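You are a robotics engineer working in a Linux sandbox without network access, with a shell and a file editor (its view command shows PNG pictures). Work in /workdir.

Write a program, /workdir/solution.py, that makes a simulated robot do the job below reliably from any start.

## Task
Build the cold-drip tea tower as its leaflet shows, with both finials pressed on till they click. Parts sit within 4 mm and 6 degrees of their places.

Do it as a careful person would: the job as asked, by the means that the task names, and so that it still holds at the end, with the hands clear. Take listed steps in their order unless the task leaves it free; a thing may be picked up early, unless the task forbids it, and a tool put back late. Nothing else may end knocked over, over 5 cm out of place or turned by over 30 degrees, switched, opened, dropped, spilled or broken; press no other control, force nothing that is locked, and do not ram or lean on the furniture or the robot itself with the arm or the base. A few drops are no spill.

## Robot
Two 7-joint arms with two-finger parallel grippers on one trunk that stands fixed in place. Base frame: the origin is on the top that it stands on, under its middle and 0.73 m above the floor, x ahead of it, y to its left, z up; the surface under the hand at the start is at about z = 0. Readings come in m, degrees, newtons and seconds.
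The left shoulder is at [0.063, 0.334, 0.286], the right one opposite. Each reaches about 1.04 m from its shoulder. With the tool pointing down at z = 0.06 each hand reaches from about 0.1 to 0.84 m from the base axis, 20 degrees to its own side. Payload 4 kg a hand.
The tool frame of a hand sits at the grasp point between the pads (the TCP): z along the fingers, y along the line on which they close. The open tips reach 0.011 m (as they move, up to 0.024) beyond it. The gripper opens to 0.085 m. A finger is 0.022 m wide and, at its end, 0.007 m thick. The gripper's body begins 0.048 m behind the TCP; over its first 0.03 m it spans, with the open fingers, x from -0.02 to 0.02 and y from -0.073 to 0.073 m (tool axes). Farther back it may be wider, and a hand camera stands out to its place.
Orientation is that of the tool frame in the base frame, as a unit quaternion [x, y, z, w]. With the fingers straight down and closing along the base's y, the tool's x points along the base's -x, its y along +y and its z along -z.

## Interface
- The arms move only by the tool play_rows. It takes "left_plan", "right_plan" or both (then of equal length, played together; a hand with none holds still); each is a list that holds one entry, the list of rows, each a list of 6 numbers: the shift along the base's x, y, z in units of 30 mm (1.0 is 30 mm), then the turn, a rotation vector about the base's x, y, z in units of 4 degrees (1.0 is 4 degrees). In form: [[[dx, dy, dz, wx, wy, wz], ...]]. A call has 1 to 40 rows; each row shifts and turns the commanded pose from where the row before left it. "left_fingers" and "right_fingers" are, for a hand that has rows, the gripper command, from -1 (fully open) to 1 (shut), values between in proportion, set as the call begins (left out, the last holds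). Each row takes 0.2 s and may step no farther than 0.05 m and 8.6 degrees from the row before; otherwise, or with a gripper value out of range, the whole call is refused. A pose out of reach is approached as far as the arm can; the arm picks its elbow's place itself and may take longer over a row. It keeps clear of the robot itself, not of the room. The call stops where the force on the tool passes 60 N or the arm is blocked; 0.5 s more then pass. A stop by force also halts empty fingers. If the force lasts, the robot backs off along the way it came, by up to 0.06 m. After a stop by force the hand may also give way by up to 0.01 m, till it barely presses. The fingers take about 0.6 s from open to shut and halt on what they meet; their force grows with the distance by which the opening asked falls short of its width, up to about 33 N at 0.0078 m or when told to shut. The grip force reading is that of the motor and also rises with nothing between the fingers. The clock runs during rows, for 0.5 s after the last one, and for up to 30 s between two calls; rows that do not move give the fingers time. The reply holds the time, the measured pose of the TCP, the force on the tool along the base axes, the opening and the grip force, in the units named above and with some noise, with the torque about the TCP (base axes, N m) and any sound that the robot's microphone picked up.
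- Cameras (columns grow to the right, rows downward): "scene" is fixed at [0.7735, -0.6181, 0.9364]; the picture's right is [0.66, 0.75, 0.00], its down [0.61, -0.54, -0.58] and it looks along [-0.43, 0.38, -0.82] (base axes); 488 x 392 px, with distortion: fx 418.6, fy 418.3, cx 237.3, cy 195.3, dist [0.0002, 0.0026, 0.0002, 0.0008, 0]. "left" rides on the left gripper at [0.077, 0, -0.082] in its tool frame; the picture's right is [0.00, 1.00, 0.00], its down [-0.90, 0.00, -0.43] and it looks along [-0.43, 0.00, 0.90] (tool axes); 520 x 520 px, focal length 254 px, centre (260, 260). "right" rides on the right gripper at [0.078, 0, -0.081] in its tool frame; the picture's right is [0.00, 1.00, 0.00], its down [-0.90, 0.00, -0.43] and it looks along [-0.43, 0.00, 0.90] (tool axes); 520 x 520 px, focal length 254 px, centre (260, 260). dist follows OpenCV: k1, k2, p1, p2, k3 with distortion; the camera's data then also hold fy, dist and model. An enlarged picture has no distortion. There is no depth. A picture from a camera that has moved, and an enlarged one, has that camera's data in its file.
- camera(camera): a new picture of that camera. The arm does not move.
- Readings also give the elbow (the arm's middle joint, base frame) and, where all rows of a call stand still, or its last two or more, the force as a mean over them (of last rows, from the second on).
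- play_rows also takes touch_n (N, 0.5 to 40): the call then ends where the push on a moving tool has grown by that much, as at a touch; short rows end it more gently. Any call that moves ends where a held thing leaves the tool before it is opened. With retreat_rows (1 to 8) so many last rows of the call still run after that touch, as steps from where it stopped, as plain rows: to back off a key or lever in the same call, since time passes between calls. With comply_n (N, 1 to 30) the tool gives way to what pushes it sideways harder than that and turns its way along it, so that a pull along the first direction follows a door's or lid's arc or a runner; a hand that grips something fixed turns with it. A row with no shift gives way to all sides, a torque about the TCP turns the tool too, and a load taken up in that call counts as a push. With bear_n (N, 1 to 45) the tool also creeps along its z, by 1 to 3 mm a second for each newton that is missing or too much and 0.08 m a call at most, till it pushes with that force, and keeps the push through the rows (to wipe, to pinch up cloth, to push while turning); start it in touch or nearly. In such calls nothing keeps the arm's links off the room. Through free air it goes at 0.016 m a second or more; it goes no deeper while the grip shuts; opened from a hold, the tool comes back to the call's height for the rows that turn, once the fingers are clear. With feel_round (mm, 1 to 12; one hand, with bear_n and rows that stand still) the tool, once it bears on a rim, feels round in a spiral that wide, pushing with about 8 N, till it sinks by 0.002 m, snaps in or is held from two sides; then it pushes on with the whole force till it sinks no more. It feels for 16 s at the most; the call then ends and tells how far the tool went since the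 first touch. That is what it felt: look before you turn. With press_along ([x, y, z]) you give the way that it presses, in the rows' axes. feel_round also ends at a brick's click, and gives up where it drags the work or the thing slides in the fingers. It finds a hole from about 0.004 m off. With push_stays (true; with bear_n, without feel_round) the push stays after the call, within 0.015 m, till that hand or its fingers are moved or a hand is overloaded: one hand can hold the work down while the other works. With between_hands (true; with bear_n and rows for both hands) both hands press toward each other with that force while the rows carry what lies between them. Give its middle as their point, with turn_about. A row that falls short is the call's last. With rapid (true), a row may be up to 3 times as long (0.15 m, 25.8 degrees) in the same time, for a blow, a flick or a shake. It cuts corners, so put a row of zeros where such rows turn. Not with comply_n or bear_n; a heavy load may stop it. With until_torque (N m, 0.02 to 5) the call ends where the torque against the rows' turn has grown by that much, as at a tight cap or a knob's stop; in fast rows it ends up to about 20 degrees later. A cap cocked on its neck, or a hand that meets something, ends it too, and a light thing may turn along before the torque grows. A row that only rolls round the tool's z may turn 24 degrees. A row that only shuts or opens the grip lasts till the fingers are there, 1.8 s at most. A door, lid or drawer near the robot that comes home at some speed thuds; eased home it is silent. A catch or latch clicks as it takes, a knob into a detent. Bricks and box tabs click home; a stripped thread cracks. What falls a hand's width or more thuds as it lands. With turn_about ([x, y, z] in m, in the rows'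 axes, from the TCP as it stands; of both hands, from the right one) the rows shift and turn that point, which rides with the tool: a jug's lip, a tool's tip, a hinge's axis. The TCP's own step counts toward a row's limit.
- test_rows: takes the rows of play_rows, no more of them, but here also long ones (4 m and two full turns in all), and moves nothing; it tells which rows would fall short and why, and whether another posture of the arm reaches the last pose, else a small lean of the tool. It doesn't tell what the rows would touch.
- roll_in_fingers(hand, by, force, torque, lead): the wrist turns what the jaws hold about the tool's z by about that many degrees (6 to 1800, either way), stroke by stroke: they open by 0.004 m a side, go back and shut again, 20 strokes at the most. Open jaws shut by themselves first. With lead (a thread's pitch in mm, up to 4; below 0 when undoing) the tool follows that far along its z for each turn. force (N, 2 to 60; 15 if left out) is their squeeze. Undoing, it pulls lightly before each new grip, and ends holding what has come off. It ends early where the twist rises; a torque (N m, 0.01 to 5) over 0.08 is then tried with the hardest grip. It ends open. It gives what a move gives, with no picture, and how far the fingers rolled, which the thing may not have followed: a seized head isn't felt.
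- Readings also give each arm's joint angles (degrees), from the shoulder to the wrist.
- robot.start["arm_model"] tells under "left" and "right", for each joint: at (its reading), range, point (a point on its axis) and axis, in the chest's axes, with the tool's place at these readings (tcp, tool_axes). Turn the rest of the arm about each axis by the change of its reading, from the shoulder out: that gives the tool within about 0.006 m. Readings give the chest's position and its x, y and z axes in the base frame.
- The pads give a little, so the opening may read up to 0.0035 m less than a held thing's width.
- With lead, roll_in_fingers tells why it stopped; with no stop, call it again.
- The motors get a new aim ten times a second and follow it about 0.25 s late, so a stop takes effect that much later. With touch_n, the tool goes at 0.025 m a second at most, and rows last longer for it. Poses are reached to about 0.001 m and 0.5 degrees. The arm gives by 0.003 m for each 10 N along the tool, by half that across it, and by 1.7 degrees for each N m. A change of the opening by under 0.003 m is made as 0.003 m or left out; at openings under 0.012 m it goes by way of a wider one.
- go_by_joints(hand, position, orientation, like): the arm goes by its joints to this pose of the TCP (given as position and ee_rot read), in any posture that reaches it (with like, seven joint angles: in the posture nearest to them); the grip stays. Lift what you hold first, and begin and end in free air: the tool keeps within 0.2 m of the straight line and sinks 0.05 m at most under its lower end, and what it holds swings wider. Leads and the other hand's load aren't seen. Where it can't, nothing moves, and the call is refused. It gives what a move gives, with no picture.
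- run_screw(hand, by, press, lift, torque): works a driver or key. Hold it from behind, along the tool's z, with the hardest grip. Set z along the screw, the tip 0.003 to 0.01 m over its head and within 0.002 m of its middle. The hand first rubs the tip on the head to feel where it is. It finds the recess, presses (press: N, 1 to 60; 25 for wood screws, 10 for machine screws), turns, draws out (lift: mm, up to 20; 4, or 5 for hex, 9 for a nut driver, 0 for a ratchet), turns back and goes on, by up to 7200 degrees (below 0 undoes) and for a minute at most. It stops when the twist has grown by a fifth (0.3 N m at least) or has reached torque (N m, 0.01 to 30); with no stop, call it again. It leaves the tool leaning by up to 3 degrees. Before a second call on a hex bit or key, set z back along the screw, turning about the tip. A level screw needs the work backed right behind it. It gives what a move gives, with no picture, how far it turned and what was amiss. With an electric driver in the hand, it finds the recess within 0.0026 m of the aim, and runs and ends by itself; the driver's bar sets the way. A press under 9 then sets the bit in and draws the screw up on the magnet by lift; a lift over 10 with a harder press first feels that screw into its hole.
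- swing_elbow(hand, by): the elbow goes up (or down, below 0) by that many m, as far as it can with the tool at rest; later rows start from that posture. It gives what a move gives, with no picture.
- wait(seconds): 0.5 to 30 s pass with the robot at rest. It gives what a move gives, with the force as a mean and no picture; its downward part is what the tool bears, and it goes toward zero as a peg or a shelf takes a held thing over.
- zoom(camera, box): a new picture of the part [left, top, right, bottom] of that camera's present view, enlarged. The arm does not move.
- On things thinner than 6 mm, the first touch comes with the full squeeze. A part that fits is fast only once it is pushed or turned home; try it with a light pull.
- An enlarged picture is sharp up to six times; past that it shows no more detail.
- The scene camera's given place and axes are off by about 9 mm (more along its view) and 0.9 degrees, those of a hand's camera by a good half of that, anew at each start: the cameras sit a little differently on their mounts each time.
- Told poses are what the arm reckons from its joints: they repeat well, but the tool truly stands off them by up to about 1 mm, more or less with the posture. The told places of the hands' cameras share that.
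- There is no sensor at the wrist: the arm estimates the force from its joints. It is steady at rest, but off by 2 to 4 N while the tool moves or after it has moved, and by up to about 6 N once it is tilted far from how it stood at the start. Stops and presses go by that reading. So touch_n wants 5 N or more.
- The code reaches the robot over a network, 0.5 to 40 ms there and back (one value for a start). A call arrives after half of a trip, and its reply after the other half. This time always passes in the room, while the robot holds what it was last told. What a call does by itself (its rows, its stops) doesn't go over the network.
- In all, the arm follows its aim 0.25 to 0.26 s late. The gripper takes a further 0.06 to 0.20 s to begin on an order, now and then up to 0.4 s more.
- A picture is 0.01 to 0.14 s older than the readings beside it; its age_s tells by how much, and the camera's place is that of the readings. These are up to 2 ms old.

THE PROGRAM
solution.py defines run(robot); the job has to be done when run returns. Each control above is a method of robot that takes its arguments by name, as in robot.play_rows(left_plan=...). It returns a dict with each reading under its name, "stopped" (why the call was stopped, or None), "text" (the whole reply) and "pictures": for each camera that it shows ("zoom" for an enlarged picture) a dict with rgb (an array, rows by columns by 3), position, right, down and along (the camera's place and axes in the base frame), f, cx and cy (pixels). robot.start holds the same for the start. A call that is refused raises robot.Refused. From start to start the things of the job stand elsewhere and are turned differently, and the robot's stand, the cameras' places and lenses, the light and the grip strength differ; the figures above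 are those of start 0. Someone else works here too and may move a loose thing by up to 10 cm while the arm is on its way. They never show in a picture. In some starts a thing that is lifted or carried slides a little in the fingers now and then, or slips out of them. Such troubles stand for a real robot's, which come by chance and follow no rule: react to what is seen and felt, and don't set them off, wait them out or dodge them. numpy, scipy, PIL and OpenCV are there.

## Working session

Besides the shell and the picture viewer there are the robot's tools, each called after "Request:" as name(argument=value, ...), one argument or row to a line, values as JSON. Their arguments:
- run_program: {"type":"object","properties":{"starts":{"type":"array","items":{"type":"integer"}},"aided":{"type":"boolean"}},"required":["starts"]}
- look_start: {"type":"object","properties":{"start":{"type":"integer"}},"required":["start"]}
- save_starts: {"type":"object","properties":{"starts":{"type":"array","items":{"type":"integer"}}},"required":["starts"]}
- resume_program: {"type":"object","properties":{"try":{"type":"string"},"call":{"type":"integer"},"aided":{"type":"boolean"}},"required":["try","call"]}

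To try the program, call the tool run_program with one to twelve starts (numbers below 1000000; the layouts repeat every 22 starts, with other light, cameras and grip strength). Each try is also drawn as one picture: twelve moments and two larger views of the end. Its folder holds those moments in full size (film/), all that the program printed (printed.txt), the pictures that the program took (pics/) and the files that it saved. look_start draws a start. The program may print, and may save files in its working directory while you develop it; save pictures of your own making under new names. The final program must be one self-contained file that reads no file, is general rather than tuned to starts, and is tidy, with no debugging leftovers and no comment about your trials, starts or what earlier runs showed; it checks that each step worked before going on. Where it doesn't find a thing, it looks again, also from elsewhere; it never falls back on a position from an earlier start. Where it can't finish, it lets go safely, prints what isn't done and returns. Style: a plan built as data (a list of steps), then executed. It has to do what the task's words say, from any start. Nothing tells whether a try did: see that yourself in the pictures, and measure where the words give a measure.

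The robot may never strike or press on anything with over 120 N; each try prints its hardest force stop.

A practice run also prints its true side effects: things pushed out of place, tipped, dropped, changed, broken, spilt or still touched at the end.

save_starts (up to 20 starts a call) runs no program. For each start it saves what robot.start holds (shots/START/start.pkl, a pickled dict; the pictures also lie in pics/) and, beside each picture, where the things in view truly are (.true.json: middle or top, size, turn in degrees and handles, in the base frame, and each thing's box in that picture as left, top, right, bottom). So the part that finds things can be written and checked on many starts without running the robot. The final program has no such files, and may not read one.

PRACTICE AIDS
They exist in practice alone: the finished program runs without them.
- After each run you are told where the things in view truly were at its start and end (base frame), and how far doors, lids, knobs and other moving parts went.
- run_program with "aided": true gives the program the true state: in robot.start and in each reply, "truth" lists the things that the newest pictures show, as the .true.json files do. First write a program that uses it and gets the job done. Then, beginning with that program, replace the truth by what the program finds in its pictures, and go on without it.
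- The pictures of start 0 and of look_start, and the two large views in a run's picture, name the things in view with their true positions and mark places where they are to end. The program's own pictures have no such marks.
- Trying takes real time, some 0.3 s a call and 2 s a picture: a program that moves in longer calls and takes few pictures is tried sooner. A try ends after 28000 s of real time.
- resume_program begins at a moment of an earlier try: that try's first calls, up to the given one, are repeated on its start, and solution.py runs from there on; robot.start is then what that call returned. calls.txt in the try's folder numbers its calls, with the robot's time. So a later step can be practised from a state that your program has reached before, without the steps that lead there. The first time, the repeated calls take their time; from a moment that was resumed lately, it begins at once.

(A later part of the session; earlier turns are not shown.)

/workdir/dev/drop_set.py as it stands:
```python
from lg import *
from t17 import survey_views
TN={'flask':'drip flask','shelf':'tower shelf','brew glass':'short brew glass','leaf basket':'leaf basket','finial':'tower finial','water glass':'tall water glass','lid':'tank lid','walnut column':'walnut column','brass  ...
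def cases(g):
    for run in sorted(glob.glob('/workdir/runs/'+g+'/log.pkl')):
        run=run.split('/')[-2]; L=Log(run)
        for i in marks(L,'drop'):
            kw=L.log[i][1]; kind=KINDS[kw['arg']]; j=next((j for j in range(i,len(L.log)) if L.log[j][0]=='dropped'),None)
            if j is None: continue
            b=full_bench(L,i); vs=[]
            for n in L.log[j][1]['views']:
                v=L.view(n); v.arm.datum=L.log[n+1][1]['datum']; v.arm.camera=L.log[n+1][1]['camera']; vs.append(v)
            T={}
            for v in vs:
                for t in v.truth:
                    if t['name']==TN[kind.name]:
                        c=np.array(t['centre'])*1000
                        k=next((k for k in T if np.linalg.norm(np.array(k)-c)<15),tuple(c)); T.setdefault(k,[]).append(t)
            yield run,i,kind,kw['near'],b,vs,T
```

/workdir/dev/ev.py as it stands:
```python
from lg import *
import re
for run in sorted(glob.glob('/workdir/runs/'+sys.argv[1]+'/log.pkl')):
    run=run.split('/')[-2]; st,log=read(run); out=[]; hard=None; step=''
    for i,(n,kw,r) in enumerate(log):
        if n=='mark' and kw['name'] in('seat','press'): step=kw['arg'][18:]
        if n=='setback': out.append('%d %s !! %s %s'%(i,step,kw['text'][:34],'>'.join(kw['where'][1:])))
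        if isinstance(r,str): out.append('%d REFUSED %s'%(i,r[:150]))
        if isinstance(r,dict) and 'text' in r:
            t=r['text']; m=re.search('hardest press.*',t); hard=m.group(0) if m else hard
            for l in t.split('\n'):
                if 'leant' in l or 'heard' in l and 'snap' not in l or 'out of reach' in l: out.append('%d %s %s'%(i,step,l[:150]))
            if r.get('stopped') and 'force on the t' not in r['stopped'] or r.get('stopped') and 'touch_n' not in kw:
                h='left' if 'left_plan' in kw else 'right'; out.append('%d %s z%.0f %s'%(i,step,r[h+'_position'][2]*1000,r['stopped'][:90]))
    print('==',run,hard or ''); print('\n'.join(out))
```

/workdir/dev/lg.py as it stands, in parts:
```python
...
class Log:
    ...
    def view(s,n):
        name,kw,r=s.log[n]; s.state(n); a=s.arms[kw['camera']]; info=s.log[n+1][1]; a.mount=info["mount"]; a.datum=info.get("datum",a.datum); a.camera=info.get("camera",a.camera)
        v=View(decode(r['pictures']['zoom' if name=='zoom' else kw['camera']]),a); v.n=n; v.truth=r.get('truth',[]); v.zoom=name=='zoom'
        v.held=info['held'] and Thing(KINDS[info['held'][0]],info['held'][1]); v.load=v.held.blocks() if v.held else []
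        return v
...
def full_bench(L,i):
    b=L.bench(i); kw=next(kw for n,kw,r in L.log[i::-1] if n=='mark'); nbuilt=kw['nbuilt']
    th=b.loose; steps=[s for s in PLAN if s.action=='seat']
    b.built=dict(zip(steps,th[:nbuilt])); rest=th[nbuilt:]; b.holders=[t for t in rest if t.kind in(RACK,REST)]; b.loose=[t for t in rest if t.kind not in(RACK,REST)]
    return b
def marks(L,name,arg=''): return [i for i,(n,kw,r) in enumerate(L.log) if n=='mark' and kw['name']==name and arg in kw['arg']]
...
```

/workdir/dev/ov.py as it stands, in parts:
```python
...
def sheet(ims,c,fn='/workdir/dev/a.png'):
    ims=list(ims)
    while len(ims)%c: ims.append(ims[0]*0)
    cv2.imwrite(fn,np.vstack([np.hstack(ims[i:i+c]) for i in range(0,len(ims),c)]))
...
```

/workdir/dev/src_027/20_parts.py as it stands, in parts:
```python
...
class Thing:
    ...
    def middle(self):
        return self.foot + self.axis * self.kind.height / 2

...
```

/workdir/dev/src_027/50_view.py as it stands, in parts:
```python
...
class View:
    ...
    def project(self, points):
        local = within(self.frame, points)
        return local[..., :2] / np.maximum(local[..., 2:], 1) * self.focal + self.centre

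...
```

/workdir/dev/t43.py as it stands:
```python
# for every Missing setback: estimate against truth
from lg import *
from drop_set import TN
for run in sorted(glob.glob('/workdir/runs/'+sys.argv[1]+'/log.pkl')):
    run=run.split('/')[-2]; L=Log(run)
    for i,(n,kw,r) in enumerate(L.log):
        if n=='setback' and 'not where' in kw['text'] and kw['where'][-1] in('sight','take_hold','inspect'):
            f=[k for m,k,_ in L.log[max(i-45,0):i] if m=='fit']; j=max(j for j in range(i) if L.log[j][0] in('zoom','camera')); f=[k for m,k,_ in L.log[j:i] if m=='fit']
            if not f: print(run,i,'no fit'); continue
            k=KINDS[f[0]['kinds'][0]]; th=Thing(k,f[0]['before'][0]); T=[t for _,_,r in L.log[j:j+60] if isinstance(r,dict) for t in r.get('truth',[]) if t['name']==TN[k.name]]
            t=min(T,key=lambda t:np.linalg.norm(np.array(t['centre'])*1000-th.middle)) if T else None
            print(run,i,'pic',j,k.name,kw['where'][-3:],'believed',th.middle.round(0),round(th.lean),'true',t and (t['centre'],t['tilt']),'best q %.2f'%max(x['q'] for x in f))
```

Request:
run_program(
  starts=[46,48,53,55],
  aided=true,
)

```text
start 46: the program ran to its end; ended at 963 s after 450 calls; force stops 0; side effects: tower post on the floor; picture: runs/028_start46/film.png
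truly, at the start (base frame, m): tower base middle [0.32, 0.11, 0.02], turned 180.0 degrees; drip flask middle [0.158, 0.264, 0.04], turned -155.0 degrees; walnut column middle [0.685, 0.266, 0.067], turned 178.0 degrees; brass column middle [0.683, 0.196, 0.059], turned 178.0 degrees; tower shelf middle [0.574, 0.087, 0.021], turned 169.0 degrees; walnut column middle [0.61, 0.268, 0.067], turned 178.0 degrees; brass column middle [0.608, 0.198, 0.059], turned 178.0 degrees; tower shelf middle [0.556, -0.001, 0.021], turned 169.0 degrees; short brew glass middle [0.174, -0.105, 0.032], turned -96.0 degrees; leaf basket middle [0.407, 0.232, 0.024], turned -144.0 degrees; tall water glass middle [0.279, -0.018, 0.044], turned 8.0 degrees; tank lid middle [0.305, 0.253, 0.009], turned 11.0 degrees; drip needle middle [0.544, 0.235, 0.071], turned 178.0 degrees; tower finial middle [0.1, 0.088, 0.011], turned 165.0 degrees; tower finial middle [0.411, 0.313, 0.011], turned -131.0 degrees; shelf rest middle [0.565, 0.043, 0.008], turned 169.0 degrees
truly, at the end (base frame, m): tower base middle [0.32, 0.11, 0.02], turned 180.0 degrees; drip flask middle [0.321, 0.111, 0.056], turned -136.0 degrees; walnut column middle [1.324, 0.653, -0.72], turned 120.0 degrees; brass column middle [0.683, 0.196, 0.059], turned 178.0 degrees; tower shelf middle [0.574, 0.087, 0.021], turned 169.0 degrees; walnut column middle [0.38, 0.11, 0.083], turned 133.0 degrees; brass column middle [0.608, 0.198, 0.059], turned 178.0 degrees; tower shelf middle [0.556, -0.001, 0.021], turned 169.0 degrees; short brew glass middle [0.174, -0.105, 0.032], turned -96.0 degrees; leaf basket middle [0.407, 0.232, 0.024], turned -144.0 degrees; tall water glass middle [0.279, -0.018, 0.044], turned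 8.0 degrees; tank lid middle [0.305, 0.253, 0.009], turned 11.0 degrees; drip needle middle [0.544, 0.235, 0.071], turned 178.0 degrees; tower finial middle [0.1, 0.088, 0.011], turned 165.0 degrees; tower finial middle [0.411, 0.313, 0.011], turned -131.0 degrees; leaflet middle [0.488, -0.249, 0.133], turned -160.0 degrees
dropped flask
panel 2: seat the flask: the flask is not where it was
dropped walnut column
panel 2: seat the walnut column (first): the walnut column is not where it was
panel 2: seat the walnut column (second): the walnut column cannot be reached
panel 2: seat the walnut column (second): no clear path for the left hand
panel 2: seat the walnut column (second): no clear path for the left hand
panel 2: seat the walnut column (second): no clear path for the left hand
panel 2: seat the walnut column (second): no clear path for the left hand
panel 2: seat the walnut column (second): no clear path for the left hand
panel 2: seat the walnut column (second): the walnut column cannot be reached
panel 2: seat the walnut column (second): the walnut column is not where it was
panel 2: seat the walnut column (second): no walnut column was found
panel 2: seat the walnut column (second): no walnut column was found
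panel 2: seat the walnut column (second): the walnut column cannot be reached
panel 2: seat the walnut column (second): the walnut column cannot be reached
Not done: panel 2: seat the walnut column (second); panel 3: seat the shelf; panel 4: seat the brew glass; panel 4: seat the leaf basket; panel 5: seat the brass column (first); panel 5: seat the brass column (second); panel 6: seat the shelf; panel 6: seat the finial (first); panel 6: press the finial (first); panel 6: seat the finial (second); panel 6: press the finial (second); panel 7: seat the water glass; panel 8: seat the lid; panel 8: seat the drip needle
t 962.9 real 794

start 48: the program ran to its end; ended at 1410 s after 849 calls; force stops 0; side effects: none; picture: runs/028_start48/film.png
truly, at the start (base frame, m): tower base middle [0.301, -0.134, 0.02], turned -116.0 degrees; drip flask middle [0.149, 0.077, 0.04], turned 0.0 degrees; walnut column middle [0.651, -0.218, 0.067], turned 130.0 degrees; brass column middle [0.597, -0.263, 0.059], turned 130.0 degrees; tower shelf middle [0.47, -0.271, 0.021], turned 122.0 degrees; walnut column middle [0.602, -0.16, 0.067], turned 130.0 degrees; brass column middle [0.549, -0.206, 0.059], turned 130.0 degrees; tower shelf middle [0.394, -0.319, 0.021], turned 122.0 degrees; short brew glass middle [0.184, 0.246, 0.032], turned 38.0 degrees; leaf basket middle [0.286, 0.071, 0.024], turned 75.0 degrees; tall water glass middle [0.114, -0.118, 0.044], turned -144.0 degrees; tank lid middle [0.403, 0.038, 0.009], turned -46.0 degrees; drip needle middle [0.533, -0.133, 0.071], turned 130.0 degrees; tower finial middle [0.51, -0.052, 0.011], turned 60.0 degrees; tower finial middle [0.166, 0.169, 0.011], turned 84.0 degrees; shelf rest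 middle [0.432, -0.295, 0.008], turned 122.0 degrees
truly, at the end (base frame, m): tower base middle [0.301, -0.134, 0.02], turned -116.0 degrees; drip flask middle [0.301, -0.133, 0.056], turned -41.0 degrees; walnut column middle [0.327, -0.08, 0.083], turned -179.0 degrees; tower shelf middle [0.301, -0.133, 0.122], turned -116.0 degrees; walnut column middle [0.275, -0.188, 0.083], turned -139.0 degrees; brass column middle [0.327, -0.08, 0.18], turned 114.0 degrees; tower shelf middle [0.301, -0.134, 0.217], turned 65.0 degrees; short brew glass middle [0.302, -0.134, 0.145], turned 115.0 degrees; leaf basket middle [0.301, -0.133, 0.163], turned 45.0 degrees; tall water glass middle [0.301, -0.134, 0.252], turned -154.0 degrees; tank lid middle [0.3, -0.134, 0.299], turned -58.0 degrees; drip needle middle [0.3, -0.134, 0.277], turned 98.0 degrees; tower finial middle [0.327, -0.08, 0.236], turned 68.0 degrees; tower finial middle [0.275, -0.188, 0.236], turned 53.0 degrees; leaflet middle [0.317, -0.553, 0.133], turned 126.0 degrees
dropped flask
panel 2: seat the flask: the flask is not where it was
dropped walnut column
panel 2: seat the walnut column (first): the walnut column is not where it was
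dropped walnut column
panel 2: seat the walnut column (second): the walnut column is not where it was
dropped shelf
panel 3: seat the shelf: the shelf is not where it was
dropped brew glass
panel 4: seat the brew glass: the brew glass is not where it was
panel 4: seat the brew glass: the brew glass is not where it was
dropped leaf basket
panel 4: seat the leaf basket: the leaf basket is not where it was
dropped brass column
panel 5: seat the brass column (first): the brass column is not where it was
dropped brass column
panel 5: seat the brass column (second): the brass column is not where it was
dropped shelf
panel 6: seat the shelf: the shelf is not where it was
dropped finial
panel 6: seat the finial (first): the finial is not where it was
dropped finial
panel 6: seat the finial (second): the finial is not where it was
panel 6: seat the finial (second): the finial is not where it was
dropped water glass
panel 7: seat the water glass: the water glass is not where it was
dropped lid
panel 8: seat the lid: the lid is not where it was
dropped drip needle
panel 8: seat the drip needle: the drip needle is not where it was
The tower is built.
t 1410.4 real 1254

start 53: the program ran to its end; ended at 769 s after 457 calls; force stops 0; side effects: none; picture: runs/028_start53/film.png
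truly, at the start (base frame, m): tower base middle [0.304, -0.201, 0.02], turned 44.0 degrees; drip flask middle [0.428, 0.011, 0.04], turned -28.0 degrees; walnut column middle [0.669, -0.291, 0.067], turned 114.0 degrees; brass column middle [0.605, -0.32, 0.059], turned 114.0 degrees; tower shelf middle [0.455, -0.374, 0.021], turned 143.0 degrees; walnut column middle [0.638, -0.223, 0.067], turned 114.0 degrees; brass column middle [0.574, -0.251, 0.059], turned 114.0 degrees; tower shelf middle [0.4, -0.445, 0.021], turned 143.0 degrees; leaf basket middle [0.252, 0.025, 0.024], turned -39.0 degrees; tall water glass middle [0.056, -0.206, 0.044], turned -2.0 degrees; tank lid middle [0.141, -0.133, 0.009], turned -133.0 degrees; drip needle middle [0.58, -0.178, 0.071], turned 114.0 degrees; tower finial middle [0.508, -0.126, 0.011], turned -23.0 degrees; tower finial middle [0.219, 0.112, 0.011], turned -175.0 degrees; leaflet middle [0.258, -0.573, 0.133], turned 138.0 degrees; shelf rest middle [0.427, -0.41, 0.008], turned 143.0 degrees
truly, at the end (base frame, m): tower base middle [0.304, -0.201, 0.02], turned 44.0 degrees; drip flask middle [0.304, -0.201, 0.056], turned -79.0 degrees; walnut column middle [0.348, -0.159, 0.083], turned 153.0 degrees; brass column middle [0.605, -0.32, 0.059], turned 114.0 degrees; tower shelf middle [0.305, -0.2, 0.122], turned -136.0 degrees; walnut column middle [0.261, -0.242, 0.083], turned -164.0 degrees; brass column middle [0.574, -0.251, 0.059], turned 114.0 degrees; tower shelf middle [0.4, -0.445, 0.021], turned 143.0 degrees; short brew glass middle [0.306, -0.2, 0.145], turned 33.0 degrees; leaf basket middle [0.275, -0.01, 0.029], turned -45.0 degrees; tall water glass middle [0.056, -0.206, 0.044],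 turned -2.0 degrees; tank lid middle [0.141, -0.133, 0.009], turned -133.0 degrees; drip needle middle [0.58, -0.178, 0.071], turned 114.0 degrees; tower finial middle [0.508, -0.126, 0.011], turned -23.0 degrees; tower finial middle [0.219, 0.112, 0.011], turned -175.0 degrees; leaflet middle [0.258, -0.573, 0.133], turned 138.0 degrees
dropped flask
panel 2: seat the flask: the flask is not where it was
dropped walnut column
panel 2: seat the walnut column (first): the walnut column is not where it was
dropped walnut column
panel 2: seat the walnut column (second): the walnut column is not where it was
dropped shelf
panel 3: seat the shelf: the shelf is not where it was
dropped brew glass
panel 4: seat the brew glass: the brew glass is not where it was
panel 4: seat the brew glass: the brew glass is not where it was
dropped leaf basket
panel 4: seat the leaf basket: the leaf basket is not where it was
panel 4: seat the leaf basket: the leaf basket cannot be reached
panel 4: seat the leaf basket: the leaf basket is not where it was
panel 4: seat the leaf basket: the leaf basket cannot be reached
panel 4: seat the leaf basket: the leaf basket cannot be reached
panel 4: seat the leaf basket: the leaf basket cannot be reached
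panel 4: seat the leaf basket: the leaf basket cannot be reached
panel 4: seat the leaf basket: the leaf basket cannot be reached
panel 4: seat the leaf basket: the leaf basket cannot be reached
panel 4: seat the leaf basket: the leaf basket cannot be reached
panel 4: seat the leaf basket: the leaf basket is not where it was
panel 4: seat the leaf basket: the leaf basket cannot be reached
Not done: panel 4: seat the leaf basket; panel 5: seat the brass column (first); panel 5: seat the brass column (second); panel 6: seat the shelf; panel 6: seat the finial (first); panel 6: press the finial (first); panel 6: seat the finial (second); panel 6: press the finial (second); panel 7: seat the water glass; panel 8: seat the lid; panel 8: seat the drip needle
t 769.1 real 675

start 55: the program ran to its end; ended at 1126 s after 596 calls; force stops 0; side effects: none; picture: runs/028_start55/film.png
truly, at the start (base frame, m): tower base middle [0.39, -0.21, 0.02], turned -126.0 degrees; drip flask middle [0.183, -0.253, 0.04], turned 135.0 degrees; walnut column middle [0.674, -0.333, 0.067], turned 123.0 degrees; brass column middle [0.615, -0.371, 0.059], turned 123.0 degrees; tower shelf middle [0.481, -0.401, 0.021], turned 143.0 degrees; walnut column middle [0.632, -0.27, 0.067], turned 123.0 degrees; brass column middle [0.574, -0.309, 0.059], turned 123.0 degrees; tower shelf middle [0.427, -0.473, 0.021], turned 143.0 degrees; short brew glass middle [0.267, -0.148, 0.032], turned -87.0 degrees; leaf basket middle [0.175, 0.039, 0.024], turned -119.0 degrees; tall water glass middle [0.102, -0.177, 0.044], turned -177.0 degrees; tank lid middle [0.247, -0.342, 0.009], turned -84.0 degrees; drip needle middle [0.568, -0.235, 0.071], turned 123.0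 degrees; tower finial middle [0.418, -0.038, 0.011], turned 38.0 degrees; tower finial middle [0.236, -0.072, 0.011], turned -86.0 degrees; shelf rest middle [0.454, -0.437, 0.008], turned 143.0 degrees
truly, at the end (base frame, m): tower base middle [0.39, -0.21, 0.02], turned -126.0 degrees; drip flask middle [0.39, -0.212, 0.056], turned 8.0 degrees; walnut column middle [0.355, -0.259, 0.083], turned 117.0 degrees; brass column middle [0.554, -0.424, 0.008], turned -3.0 degrees; tower shelf middle [0.476, -0.4, 0.021], turned 142.0 degrees; walnut column middle [0.426, -0.162, 0.083], turned 64.0 degrees; brass column middle [0.355, -0.259, 0.18], turned -138.0 degrees; tower shelf middle [0.391, -0.21, 0.122], turned -126.0 degrees; short brew glass middle [0.392, -0.21, 0.145], turned -79.0 degrees; leaf basket middle [0.391, -0.21, 0.163], turned 50.0 degrees; tall water glass middle [0.102, -0.177, 0.044], turned -177.0 degrees; tank lid middle [0.247, -0.342, 0.009], turned -84.0 degrees; drip needle middle [0.567, -0.235, 0.071], turned 123.0 degrees; tower finial middle [0.418, -0.038, 0.011], turned 38.0 degrees; tower finial middle [0.236, -0.072, 0.011], turned -86.0 degrees; leaflet middle [0.23, -0.62, 0.133], turned 136.0 degrees
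dropped flask
panel 2: seat the flask: the flask is not where it was
dropped walnut column
panel 2: seat the walnut column (first): the walnut column is not where it was
panel 2: seat the walnut column (second): the walnut column cannot be reached
dropped walnut column
panel 2: seat the walnut column (second): the walnut column is not where it was
panel 2: seat the walnut column (second): the walnut column cannot be reached
dropped shelf
panel 3: seat the shelf: the shelf is not where it was
dropped brew glass
panel 4: seat the brew glass: the brew glass is not where it was
dropped leaf basket
panel 4: seat the leaf basket: the leaf basket is not where it was
dropped brass column
panel 5: seat the brass column (first): the brass column is not where it was
dropped brass column
panel 5: seat the brass column (second): the brass column is not where it was
panel 5: seat the brass column (second): the brass column cannot be reached
panel 5: seat the brass column (second): the brass column cannot be reached
panel 5: seat the brass column (second): the brass column cannot be reached
panel 5: seat the brass column (second): the brass column cannot be reached
panel 5: seat the brass column (second): the brass column cannot be reached
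panel 5: seat the brass column (second): the brass column cannot be reached
panel 5: seat the brass column (second): the brass column cannot be reached
panel 5: seat the brass column (second): the brass column cannot be reached
panel 5: seat the brass column (second): the brass column cannot be reached
panel 5: seat the brass column (second): the brass column cannot be reached
panel 5: seat the brass column (second): the brass column cannot be reached
Not done: panel 5: seat the brass column (second); panel 6: seat the shelf; panel 6: seat the finial (first); panel 6: press the finial (first); panel 6: seat the finial (second); panel 6: press the finial (second); panel 7: seat the water glass; panel 8: seat the lid; panel 8: seat the drip needle
t 1126.0 real 1029
```

```bash
cd /workdir/dev; python ev.py '028*5[35]' | cut -c1-130 | tail -42; python t43.py '028*5[35]'; python - <<'E'
from lg import *
ims=[]
for run,name,p,k in (('028_start53','basket',[275,-10,25.],'leaf basket'),('028_start55','brass',[554,-424,8.],'brass column (second)')):
    L=Log(run); i=marks(L,'search')[-2]
    ns=[kw['n'] for n,kw,r in L.log[i:i+30] if n=='view'][:4]
    for i in marks(L,'seat',k):
        b=full_bench(L,i); print(i,[(t.middle.round(),round(t.lean),round(t.heading)) for t in b.loose if name in t.kind.name])
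    for n in ns:
        v=L.view(n); T=[t for t in v.truth if name in t['name']]; print(n,[(t['centre'],t['yaw'],t['tilt']) for t in T])
        x,y=np.clip(v.project(np.array(p)).astype(int),80,440); im=v.rgb[y-80:y+80,x-80:x+80,::-1]
        ims.append(cv2.resize(np.ascontiguousarray(im),(400,400),interpolation=cv2.INTER_CUBIC))
sheet(ims,4)
E
```

```text
== 028_start53 
136 flask !! the flask is not where it was fetch>_pick>check_hold
243 walnut column (first) !! the walnut column is not where it  fetch>_pick>check_hold
363 walnut column (second) !! the walnut column is not where it  fetch>_pick>check_hold
483 shelf !! the shelf is not where it was fetch>_pick>check_hold
578 brew glass !! the brew glass is not where it was fetch>_pick>check_hold
614 brew glass z106 stopped in row 6 (right hand): the held thing left the tool; the commanded pose is now the
616 brew glass !! the brew glass is not where it was fetch>_pick>pick>rise>slide>arrive>check_hold
713 leaf basket !! the leaf basket is not where it wa fetch>_pick>check_hold
731 leaf basket !! the leaf basket cannot be reached fetch>shift
757 leaf basket !! the leaf basket is not where it wa fetch>_pick>pick>take_hold>sight
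775 leaf basket !! the leaf basket cannot be reached fetch>shift
792 leaf basket !! the leaf basket cannot be reached fetch>shift
809 leaf basket !! the leaf basket cannot be reached fetch>shift
826 leaf basket !! the leaf basket cannot be reached fetch>shift
843 leaf basket !! the leaf basket cannot be reached fetch>shift
861 leaf basket !! the leaf basket cannot be reached fetch>shift
878 leaf basket !! the leaf basket cannot be reached fetch>shift
901 leaf basket !! the leaf basket is not where it wa fetch>_pick>pick>take_hold>sight
919 leaf basket !! the leaf basket cannot be reached fetch>shift
== 028_start55 
186 flask !! the flask is not where it was fetch>_pick>check_hold
299 walnut column (first) !! the walnut column is not where it  fetch>_pick>check_hold
425 walnut column (second) !! the walnut column cannot be reache fetch>shift
544 walnut column (second) !! the walnut column is not where it  fetch>_pick>check_hold
607 walnut column (second) !! the walnut column cannot be reache fetch>shift
745 shelf !! the shelf is not where it was fetch>_pick>check_hold
843 brew glass !! the brew glass is not where it was fetch>_pick>check_hold
943 leaf basket !! the leaf basket is not where it wa fetch>_pick>check_hold
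1079 brass column (first) !! the brass column is not where it w fetch>_pick>check_hold
1199 brass column (second) !! the brass column is not where it w fetch>_pick>check_hold
1249 brass column (second) !! the brass column cannot be reached fetch>shift
1298 brass column (second) !! the brass column cannot be reached fetch>shift
1347 brass column (second) !! the brass column cannot be reached fetch>shift
1396 brass column (second) !! the brass column cannot be reached fetch>shift
1445 brass column (second) !! the brass column cannot be reached fetch>shift
1494 brass column (second) !! the brass column cannot be reached fetch>shift
1543 brass column (second) !! the brass column cannot be reached fetch>shift
1591 brass column (second) !! the brass column cannot be reached fetch>shift
1640 brass column (second) !! the brass column cannot be reached fetch>shift
1689 brass column (second) !! the brass column cannot be reached fetch>shift
1747 brass column (second) !! the brass column cannot be reached fetch>shift
028_start53 757 pic 753 leaf basket ['pick', 'take_hold', 'sight'] believed [289.  -1.  24.] 83 true ([0.275, -0.01, 0.029], 45) best q 0.34
028_start53 901 pic 897 leaf basket ['pick', 'take_hold', 'sight'] believed [268.  -2.  24.] 83 true ([0.275, -0.01, 0.029], 45) best q 0.27
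691 [(array([252.,  26.,  24.]), 0, 0)]
729 [(array([-128.,   43.,   24.]), 82, -85)]
747 [(array([289.,  -1.,  24.]), 83, -147)]
773 [(array([-147.,   47.,   24.]), 83, -162)]
790 [(array([-152.,   47.,   24.]), 83, -225)]
807 [(array([-208.,  -10.,   24.]), 83, -134)]
824 [(array([-143.,   38.,   24.]), 83, -139)]
841 [(array([-210.,   -9.,   24.]), 83, 51)]
859 [(array([-219.,  -14.,   24.]), 83, -137)]
876 [(array([-135.,   42.,   24.]), 83, -267)]
894 [(array([268.,  -2.,  24.]), 83, -30)]
917 [(array([-137.,   39.,   24.]), 83, -201)]
882 [([0.275, -0.01, 0.029], -45.0, 45)]
885 [([0.275, -0.01, 0.029], -45.0, 45)]
888 [([0.275, -0.01, 0.029], -45.0, 45)]
892 [([0.275, -0.01, 0.029], -45.0, 45)]
1171 [(array([ 600., -387.,   59.]), 27, -133)]
1247 [(array([ 555., -424.,    8.]), 90, -93)]
1296 [(array([ 555., -409.,    8.]), 90, -94)]
1345 [(array([ 554., -425.,    9.]), 89, -93)]
1394 [(array([ 550., -429.,    8.]), 90, 85)]
1443 [(array([ 555., -403.,    8.]), 90, 86)]
1492 [(array([ 556., -392.,    8.]), 90, -94)]
1541 [(array([ 555., -424.,    9.]), 89, -93)]
1589 [(array([ 551., -380.,    8.]), 90, -95)]
1638 [(array([ 549., -426.,    9.]), 91, 86)]
1687 [(array([ 555., -424.,    8.]), 90, -93)]
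1736 [(array([ 552., -449.,    8.]), 90, 82)]
1644 [([0.554, -0.424, 0.008], -3.0, 90), ([0.355, -0.259, 0.18], -138.0, 0)]
1647 [([0.554, -0.424, 0.008], -3.0, 90), ([0.355, -0.259, 0.18], -138.0, 0)]
1650 [([0.554, -0.424, 0.008], -3.0, 90), ([0.355, -0.259, 0.18], -138.0, 0)]
1653 [([0.554, -0.424, 0.008], -3.0, 90), ([0.355, -0.259, 0.18], -138.0, 0)]
```

View /workdir/dev/a.png

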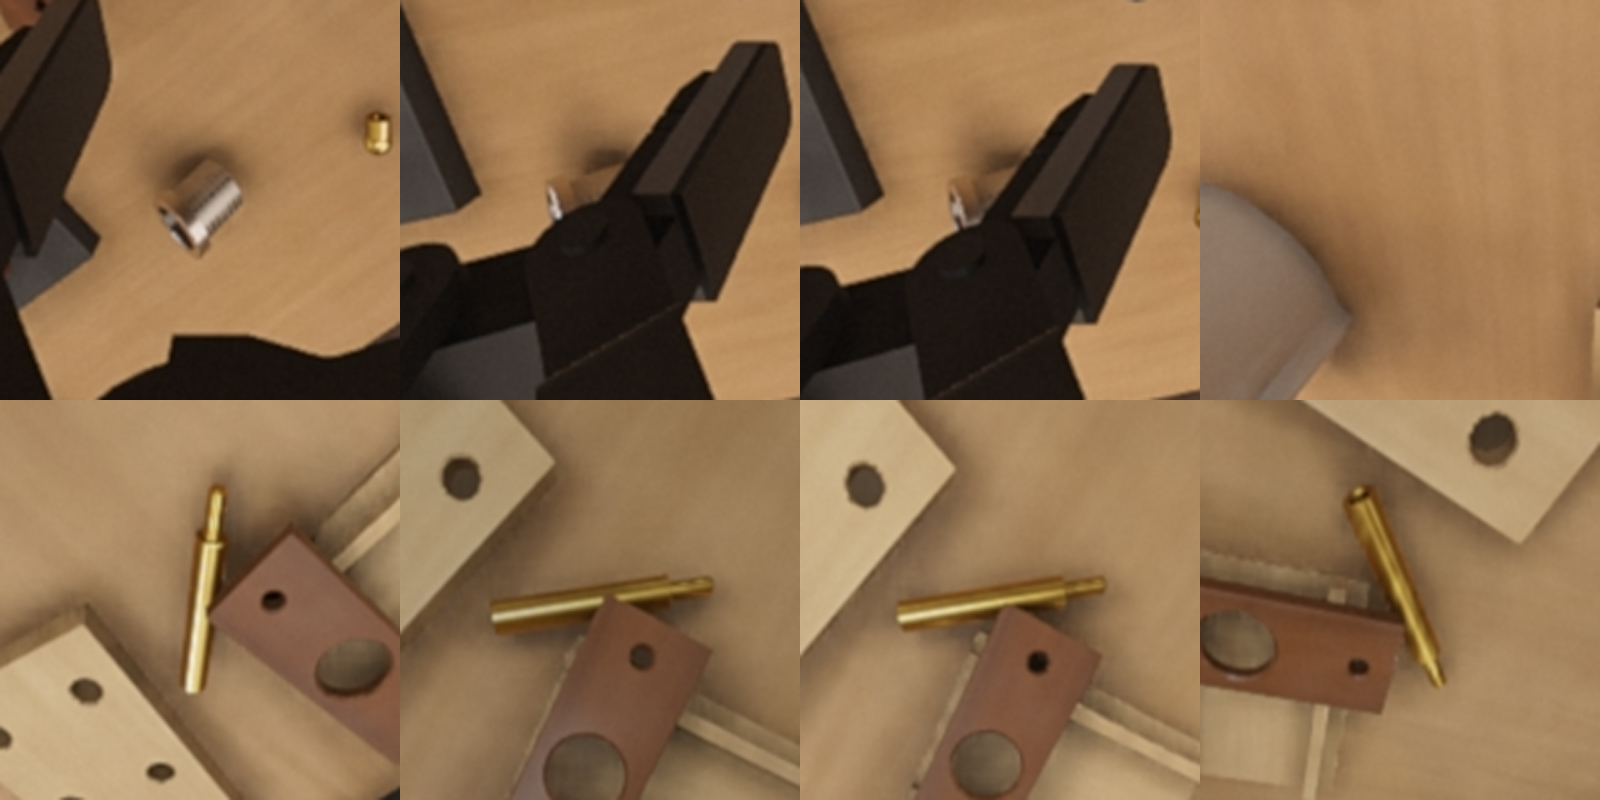

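```bash
cd /workdir/dev; wc -l src/*; cat mk.sh; cat src/10_head.py src/20_parts.py
```

```text
   144 src/10_head.py
   192 src/20_parts.py
   276 src/30_arm.py
   372 src/40_bench.py
   345 src/50_view.py
   183 src/55_find.py
    69 src/60_rig.py
   498 src/70_job.py
  2079 total
#!/bin/bash
cd /workdir; cat dev/src/[1-7]*.py > solution.py; [ "$1" = final ] || cat dev/rec.py dev/tail.py >> solution.py; python -c "import ast;ast.parse(open('solution.py').read())"; wc -l solution.py
"""Build the cold-drip tea tower with two arms and their hand cameras.

The job is the list PLAN, which follows the leaflet. Every part is found in the
hand cameras' pictures, picked by whichever hand suits it, measured in the
fingers, lowered onto its seat by feel and then checked by eye.

Lengths are in millimetres and angles in degrees. A frame is a 4 x 4 matrix in the
base frame. A hand pose is [x, y, z, heading, tilt]: the fingers close along a level
line, the hand's camera lies towards the heading, and a positive tilt leans the
wrist that way.
"""
import contextlib
import itertools
from dataclasses import dataclass, field

import cv2
import numpy as np
from scipy.ndimage import gaussian_filter1d, map_coordinates, maximum_filter1d
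from scipy.spatial.transform import Rotation
from scipy.stats import qmc


class Setback(Exception):
    """A move or a check did not go as it should."""


class NoPath(Setback):
    """A pose cannot be reached without coming too near to something."""


class Missing(Setback):
    """A thing is not to be had where it was last seen."""

    def __init__(self, thing, why="is not where it was"):
        super().__init__(f"the {thing.kind.name} {why}")
        self.thing = thing


# ---------------------------------------------------------------- geometry

UP = np.array([0.0, 0.0, 1.0])


def wrap(angle):
    return (angle + 180) % 360 - 180


def level(heading):
    """The level unit vectors with these headings."""
    a = np.radians(heading)
    return np.stack([np.cos(a), np.sin(a), np.zeros_like(a)], -1)


def heading_of(vector):
    return np.degrees(np.arctan2(vector[..., 1], vector[..., 0]))


def unit(vector):
    return vector / np.maximum(np.linalg.norm(vector, axis=-1, keepdims=True), 1e-9)


def frame_at(origin, heading=0.0, lean=0.0):
    """A frame whose x axis has this heading and whose z axis leans towards it."""
    frame = np.eye(4)
    frame[:3, :3] = Rotation.from_euler("ZY", [heading, lean], degrees=True).as_matrix()
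    frame[:3, 3] = origin
    return frame


def aimed(origin, axis):
    """A frame with this z axis and a level y axis."""
    return frame_at(origin, heading_of(axis), angle_between(unit(axis), UP))


def placed(frame, points):
    return np.asarray(points, float) @ frame[:3, :3].T + frame[:3, 3]


def within(frame, points):
    return (points - frame[:3, 3]) @ frame[:3, :3]


def nudged(frame, change):
    """The frame after a shift along its own axes and a turn about them."""
    step = np.eye(4)
    step[:3, :3] = Rotation.from_rotvec(change[3:], degrees=True).as_matrix()
    step[:3, 3] = change[:3]
    return frame @ step


def blended(a, b, share):
    """The frame that lies this share of the way from a to b."""
    step = np.linalg.inv(a) @ b
    return nudged(a, share * np.append(step[:3, 3], Rotation.from_matrix(step[:3, :3]).as_rotvec(degrees=True)))


def angle_between(a, b):
    return np.degrees(np.arccos(np.clip(np.dot(a, b), -1, 1)))


def circle(radius, z, x=0.0, count=24):
    return level(np.arange(count) * 360 / count) * radius + [x, 0, z]


@dataclass
class Block:
    """A box, or a cylinder along z, about the origin of its frame."""
    frame: np.ndarray
    half: tuple
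    round: bool = False

    def distance(self, points):
        """How far each point is from the block; negative inside."""
        local = within(self.frame, points)
        x, y, z = np.moveaxis(np.abs(local) - self.half, -1, 0)
        if self.round:
            side = np.hypot(local[..., 0], local[..., 1]) - self.half[0]
        else:
            side = np.hypot(np.maximum(x, 0), np.maximum(y, 0)) + np.minimum(np.maximum(x, y), 0)
        return np.hypot(np.maximum(side, 0), np.maximum(z, 0)) + np.minimum(np.maximum(side, z), 0)

    def hides(self, eye, points, margin=0.0):
        """Whether the block, grown by a margin, stands between the eye and each point."""
        start, half = within(self.frame, eye), np.add(self.half, margin)
        ray = within(self.frame, points) - start + 1e-9
        enter, leave = (-np.sign(ray) * half - start) / ray, (np.sign(ray) * half - start) / ray
        enter, leave = enter.max(-1), leave.min(-1)
        if self.round:
            flat = (ray[..., :2] ** 2).sum(-1)
            nearest = -ray[..., :2] @ start[:2] / flat
            chord = np.sqrt(np.maximum(nearest ** 2 + (half[0] ** 2 - start[:2] @ start[:2]) / flat, 0))
            enter, leave = np.maximum(enter, nearest - chord), np.minimum(leave, nearest + chord)
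        return np.maximum(enter, 0) < np.minimum(leave, 1)


def box(frame, middle, half):
    return Block(frame @ frame_at(middle), half)


def rod(a, b, radius):
    """The block of a round rod from a to b."""
    a, b = np.array(a, float), np.array(b, float)
    return Block(aimed((a + b) / 2, b - a), (radius, radius, np.linalg.norm(b - a) / 2), True)


# ---------------------------------------------------------------- the parts and the plan

@dataclass(frozen=True)
class Kind:
    """The shape of a part about its foot, and how it is gripped and seated."""
    name: str
    tint: str                 # the look of its material
    profile: tuple = ()       # outline of a round part from the foot up: (radius, z)
    slab: tuple = ()          # half length, half width and height of a flat part
    rings: tuple = ()         # the circles that show on it: (radius, z) or (radius, z, x)
    pegs: tuple = ()          # upright pegs: (radius, z of the top, x)
    width: float = 0          # between the fingers
    grip_low: float = 0       # the lowest z that the fingers may reach
    grip_lying: float = 0     # the z at which it is gripped when it lies on its side
    plunge: float = 0         # how far it sinks after it has met its seat
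    plain: float = 0.42       # the least quality of a close fit that counts as seeing it
    stances: tuple = ((0, 0),)    # how it may rest, the usual way first: (lean, z of the foot)

    @property
    def height(self):
        return max([tier[1] for tier in self.profile + self.pegs + self.rings] + list(self.slab[2:]))

    @property
    def radius(self):
        return np.hypot(*self.slab[:2]) if self.slab else max(r for r, _ in self.profile)

    def pinched_at(self, by_ends):
        """The z that comes midway between the pads when it is gripped lying: by its ends, or across."""
        return self.height / 2 if by_ends else self.grip_lying


PEG_X = 60
BASE = Kind("base", "slate", slab=(99.9, 59.9, 21), pegs=((4.2, 39, -PEG_X), (4.2, 39, PEG_X)),
            rings=((32.3, 22, 0), (3.5, 40, -PEG_X), (3.5, 40, PEG_X)))
FLASK = Kind("flask", "glass", ((29, 0), (29, 50), (20.5, 67), (23.1, 80)),
             rings=((29, 0), (27, 3), (23.1, 80), (21, 80)),
             width=58, grip_low=32, grip_lying=35, plunge=6, stances=((0, 0), (90, 29)))
WALNUT = Kind("walnut column", "walnut", ((10, 0), (10, 95), (4.5, 95), (4.5, 120), (3.4, 121)),
              rings=((10, 0), (10, 95), (3.4, 121)),
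              width=20, grip_low=66, grip_lying=78, plunge=18, plain=0.5, stances=((0, 6), (0, 0), (90, 10)))
SHELF = Kind("shelf", "walnut", slab=(78, 28, 10), rings=((20.4, 10), (6.5, 10, -PEG_X), (6.5, 10, PEG_X)),
             width=56, grip_low=-4, plunge=26, stances=((0, 16), (0, 0)))
BREW = Kind("brew glass", "glass", ((18, 0), (18, 14), (25, 14), (25, 64)),
            rings=((18, 14), (25, 14), (25, 64), (22, 64), (22, 18), (6, 18), (2, 18)),
            width=50, grip_low=32, grip_lying=45, plunge=14, stances=((0, 0), (90, 25)))
BASKET = Kind("leaf basket", "leaves", ((21, 0), (21, 38), (26, 38), (26, 47)),
              rings=((21, 0), (26, 38), (26, 47), (18.3, 47)), width=52, grip_low=37, grip_lying=42, plunge=38,
              stances=((0, 0), (82.5, 20.8)))
BRASS = Kind("brass column", "brass", ((8, 0), (8, 85), (4.5, 85), (4.5, 105), (3.4, 106)),
             rings=((8, 0), (8, 85), (3.4, 106)),
             width=16, grip_low=56, grip_lying=68, plunge=16, plain=0.5, stances=((0, 6), (0, 0), (90, 8)))
FINIAL = Kind("finial", "brass", ((9.4, 0), (9.4, 13.6), (11, 19), (9, 24.5), (3.8, 28), (0, 28)),
              rings=((9.3, 0), (5.4, 0), (9.4, 13.6)),
              width=22, grip_low=4, grip_lying=19, plunge=11, plain=0.6, stances=((85.5, 9.5), (0, 0), (180, 28)))
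WATER = Kind("water glass", "glass", ((18, 0), (18, 14), (29, 14), (29, 88)),
             rings=((18, 14), (29, 14), (29, 88), (26, 88), (9.5, 32), (7.5, 32)),
             width=58, grip_low=55, grip_lying=60, plunge=14, stances=((0, 0), (90, 29)))
LID = Kind("lid", "walnut", ((25, 0), (25, 6), (29, 6), (29, 18)), rings=((29, 6), (29, 18), (5.5, 18)),
           width=58, grip_low=7, plunge=6)
NEEDLE = Kind("drip needle", "slate", ((2.5, 0), (2.5, 86), (9, 86), (9, 102)), rings=((9, 86), (9, 102)),
              width=18, grip_low=87, grip_lying=94, plunge=82, stances=((0, 20), (86, 2.5)))
COLUMNS = {WALNUT, BRASS}
RODS = COLUMNS | {NEEDLE}         # they stand in the rack, and may come to lie on it in any way
RACK = Kind("column rack", "beech", slab=(102.5, 60, 20))
REST = Kind("shelf rest", "beech", slab=(55, 45, 6))
LEAFLET = Kind("leaflet", "paper", slab=(153, 210, 1), stances=((-60, 133),))


@dataclass(frozen=True)
class Step:
    """Seat a part on another one, at x along the base and with its foot at z, or press it home there."""
    panel: int                # the leaflet's panel
    action: str
    kind: Kind
    on: Kind
    x: float
    z: float

    def __str__(self):
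        side = "" if self.x == 0 else " (first)" if self.x < 0 else " (second)"
        return f"panel {self.panel}: {self.action} the {self.kind.name}{side}"


PLAN = [
    Step(2, "seat", FLASK, BASE, 0, 16),
    Step(2, "seat", WALNUT, BASE, -PEG_X, 22),
    Step(2, "seat", WALNUT, BASE, PEG_X, 22),
    Step(3, "seat", SHELF, WALNUT, 0, 117),
    Step(4, "seat", BREW, SHELF, 0, 113),
    Step(4, "seat", BASKET, BREW, 0, 139),
    Step(5, "seat", BRASS, WALNUT, -PEG_X, 127),
    Step(5, "seat", BRASS, WALNUT, PEG_X, 127),
    Step(6, "seat", SHELF, BRASS, 0, 212),
    Step(6, "seat", FINIAL, BRASS, -PEG_X, 224),
    Step(6, "press", FINIAL, BRASS, -PEG_X, 222),
    Step(6, "seat", FINIAL, BRASS, PEG_X, 224),
    Step(6, "press", FINIAL, BRASS, PEG_X, 222),
    Step(7, "seat", WATER, SHELF, 0, 208),
    Step(8, "seat", LID, WATER, 0, 290),
    Step(8, "seat", NEEDLE, LID, 0, 226),
]


@dataclass(eq=False)
class Thing:
    kind: Kind
    frame: np.ndarray

    @property
    def foot(self):
        return self.frame[:3, 3]

    @property
    def axis(self):
        return self.frame[:3, 2]

    @property
    def middle(self):
        return self.foot + self.axis * self.kind.height / 2

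    @property
    def top(self):
        return self.foot + self.axis * self.kind.height

    @property
    def upright(self):
        return self.axis[2] > 0.9

    @property
    def lying(self):
        return abs(self.axis[2]) < 0.9

    @property
    def lean(self):
        return angle_between(self.axis, UP)

    @property
    def tumbled(self):
        """Whether a loose part rests in none of its kind's stances."""
        return all(abs(lean - self.lean) + abs(z - self.foot[2]) > 0.1 for lean, z in self.kind.stances)

    @property
    def heading(self):
        return heading_of(self.frame[:3, 1]) - 90

    @property
    def points(self):
        return placed(self.frame, surface_points(self.kind))

    def apart(self, other):
        """How far its foot or its top is from those of another thing."""
        return max(np.linalg.norm(self.foot - other.foot), np.linalg.norm(self.top - other.top))

    def copy(self):
        return Thing(self.kind, self.frame.copy())

    def blocks(self, fit=max):
        """Blocks that hold the thing, or with fit=min, blocks that lie inside it."""
        kind, blocks = self.kind, []
        if kind.slab:
            length, width, height = kind.slab
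            blocks.append(Block(self.frame @ frame_at([0, 0, height / 2]), (length, width, height / 2)))
        tiers = [(fit(r0, r1), z0, z1, 0) for low, high in itertools.pairwise(kind.profile) if high[1] > low[1]
                 for (r0, z0), (r1, z1) in itertools.pairwise(
                     np.linspace(low, high, 5 if fit is min and low[0] != high[0] else 2))]
        for radius, low, high, x in tiers + [(r, 0, top, x) for r, top, x in kind.pegs]:
            middle = self.frame @ frame_at([x, 0, (low + high) / 2])
            blocks.append(Block(middle, (radius, radius, (high - low) / 2), True))
        return blocks


def stood(kind, stance, point, heading):
    """The frame of a part that rests so, with its middle over a point."""
    lean, z = stance
    out = level(heading) * np.sin(np.radians(lean)) * kind.height / 2
    return frame_at([*(point - out)[:2], z], heading, lean)


def surface_points(kind):
    """Points spread over the outside of a part, in its own frame."""
    if kind.slab:
        length, width, height = kind.slab
        return np.array(list(itertools.product(np.linspace(-length, length, 9), (-width, 0, width), (0, height))))
    return np.vstack([circle(r0 + (r1 - r0) * t, z0 + (z1 - z0) * t, count=8)
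                      for (r0, z0), (r1, z1) in itertools.pairwise(kind.profile)
                      for t in np.linspace(0, 1, 2 + int((z1 - z0) // 25))])


def solid_blocks(things):
    """Blocks for as much of these things as one cannot see through."""
    return [block for thing in things if thing.kind.tint != "glass" for block in thing.blocks()]
```

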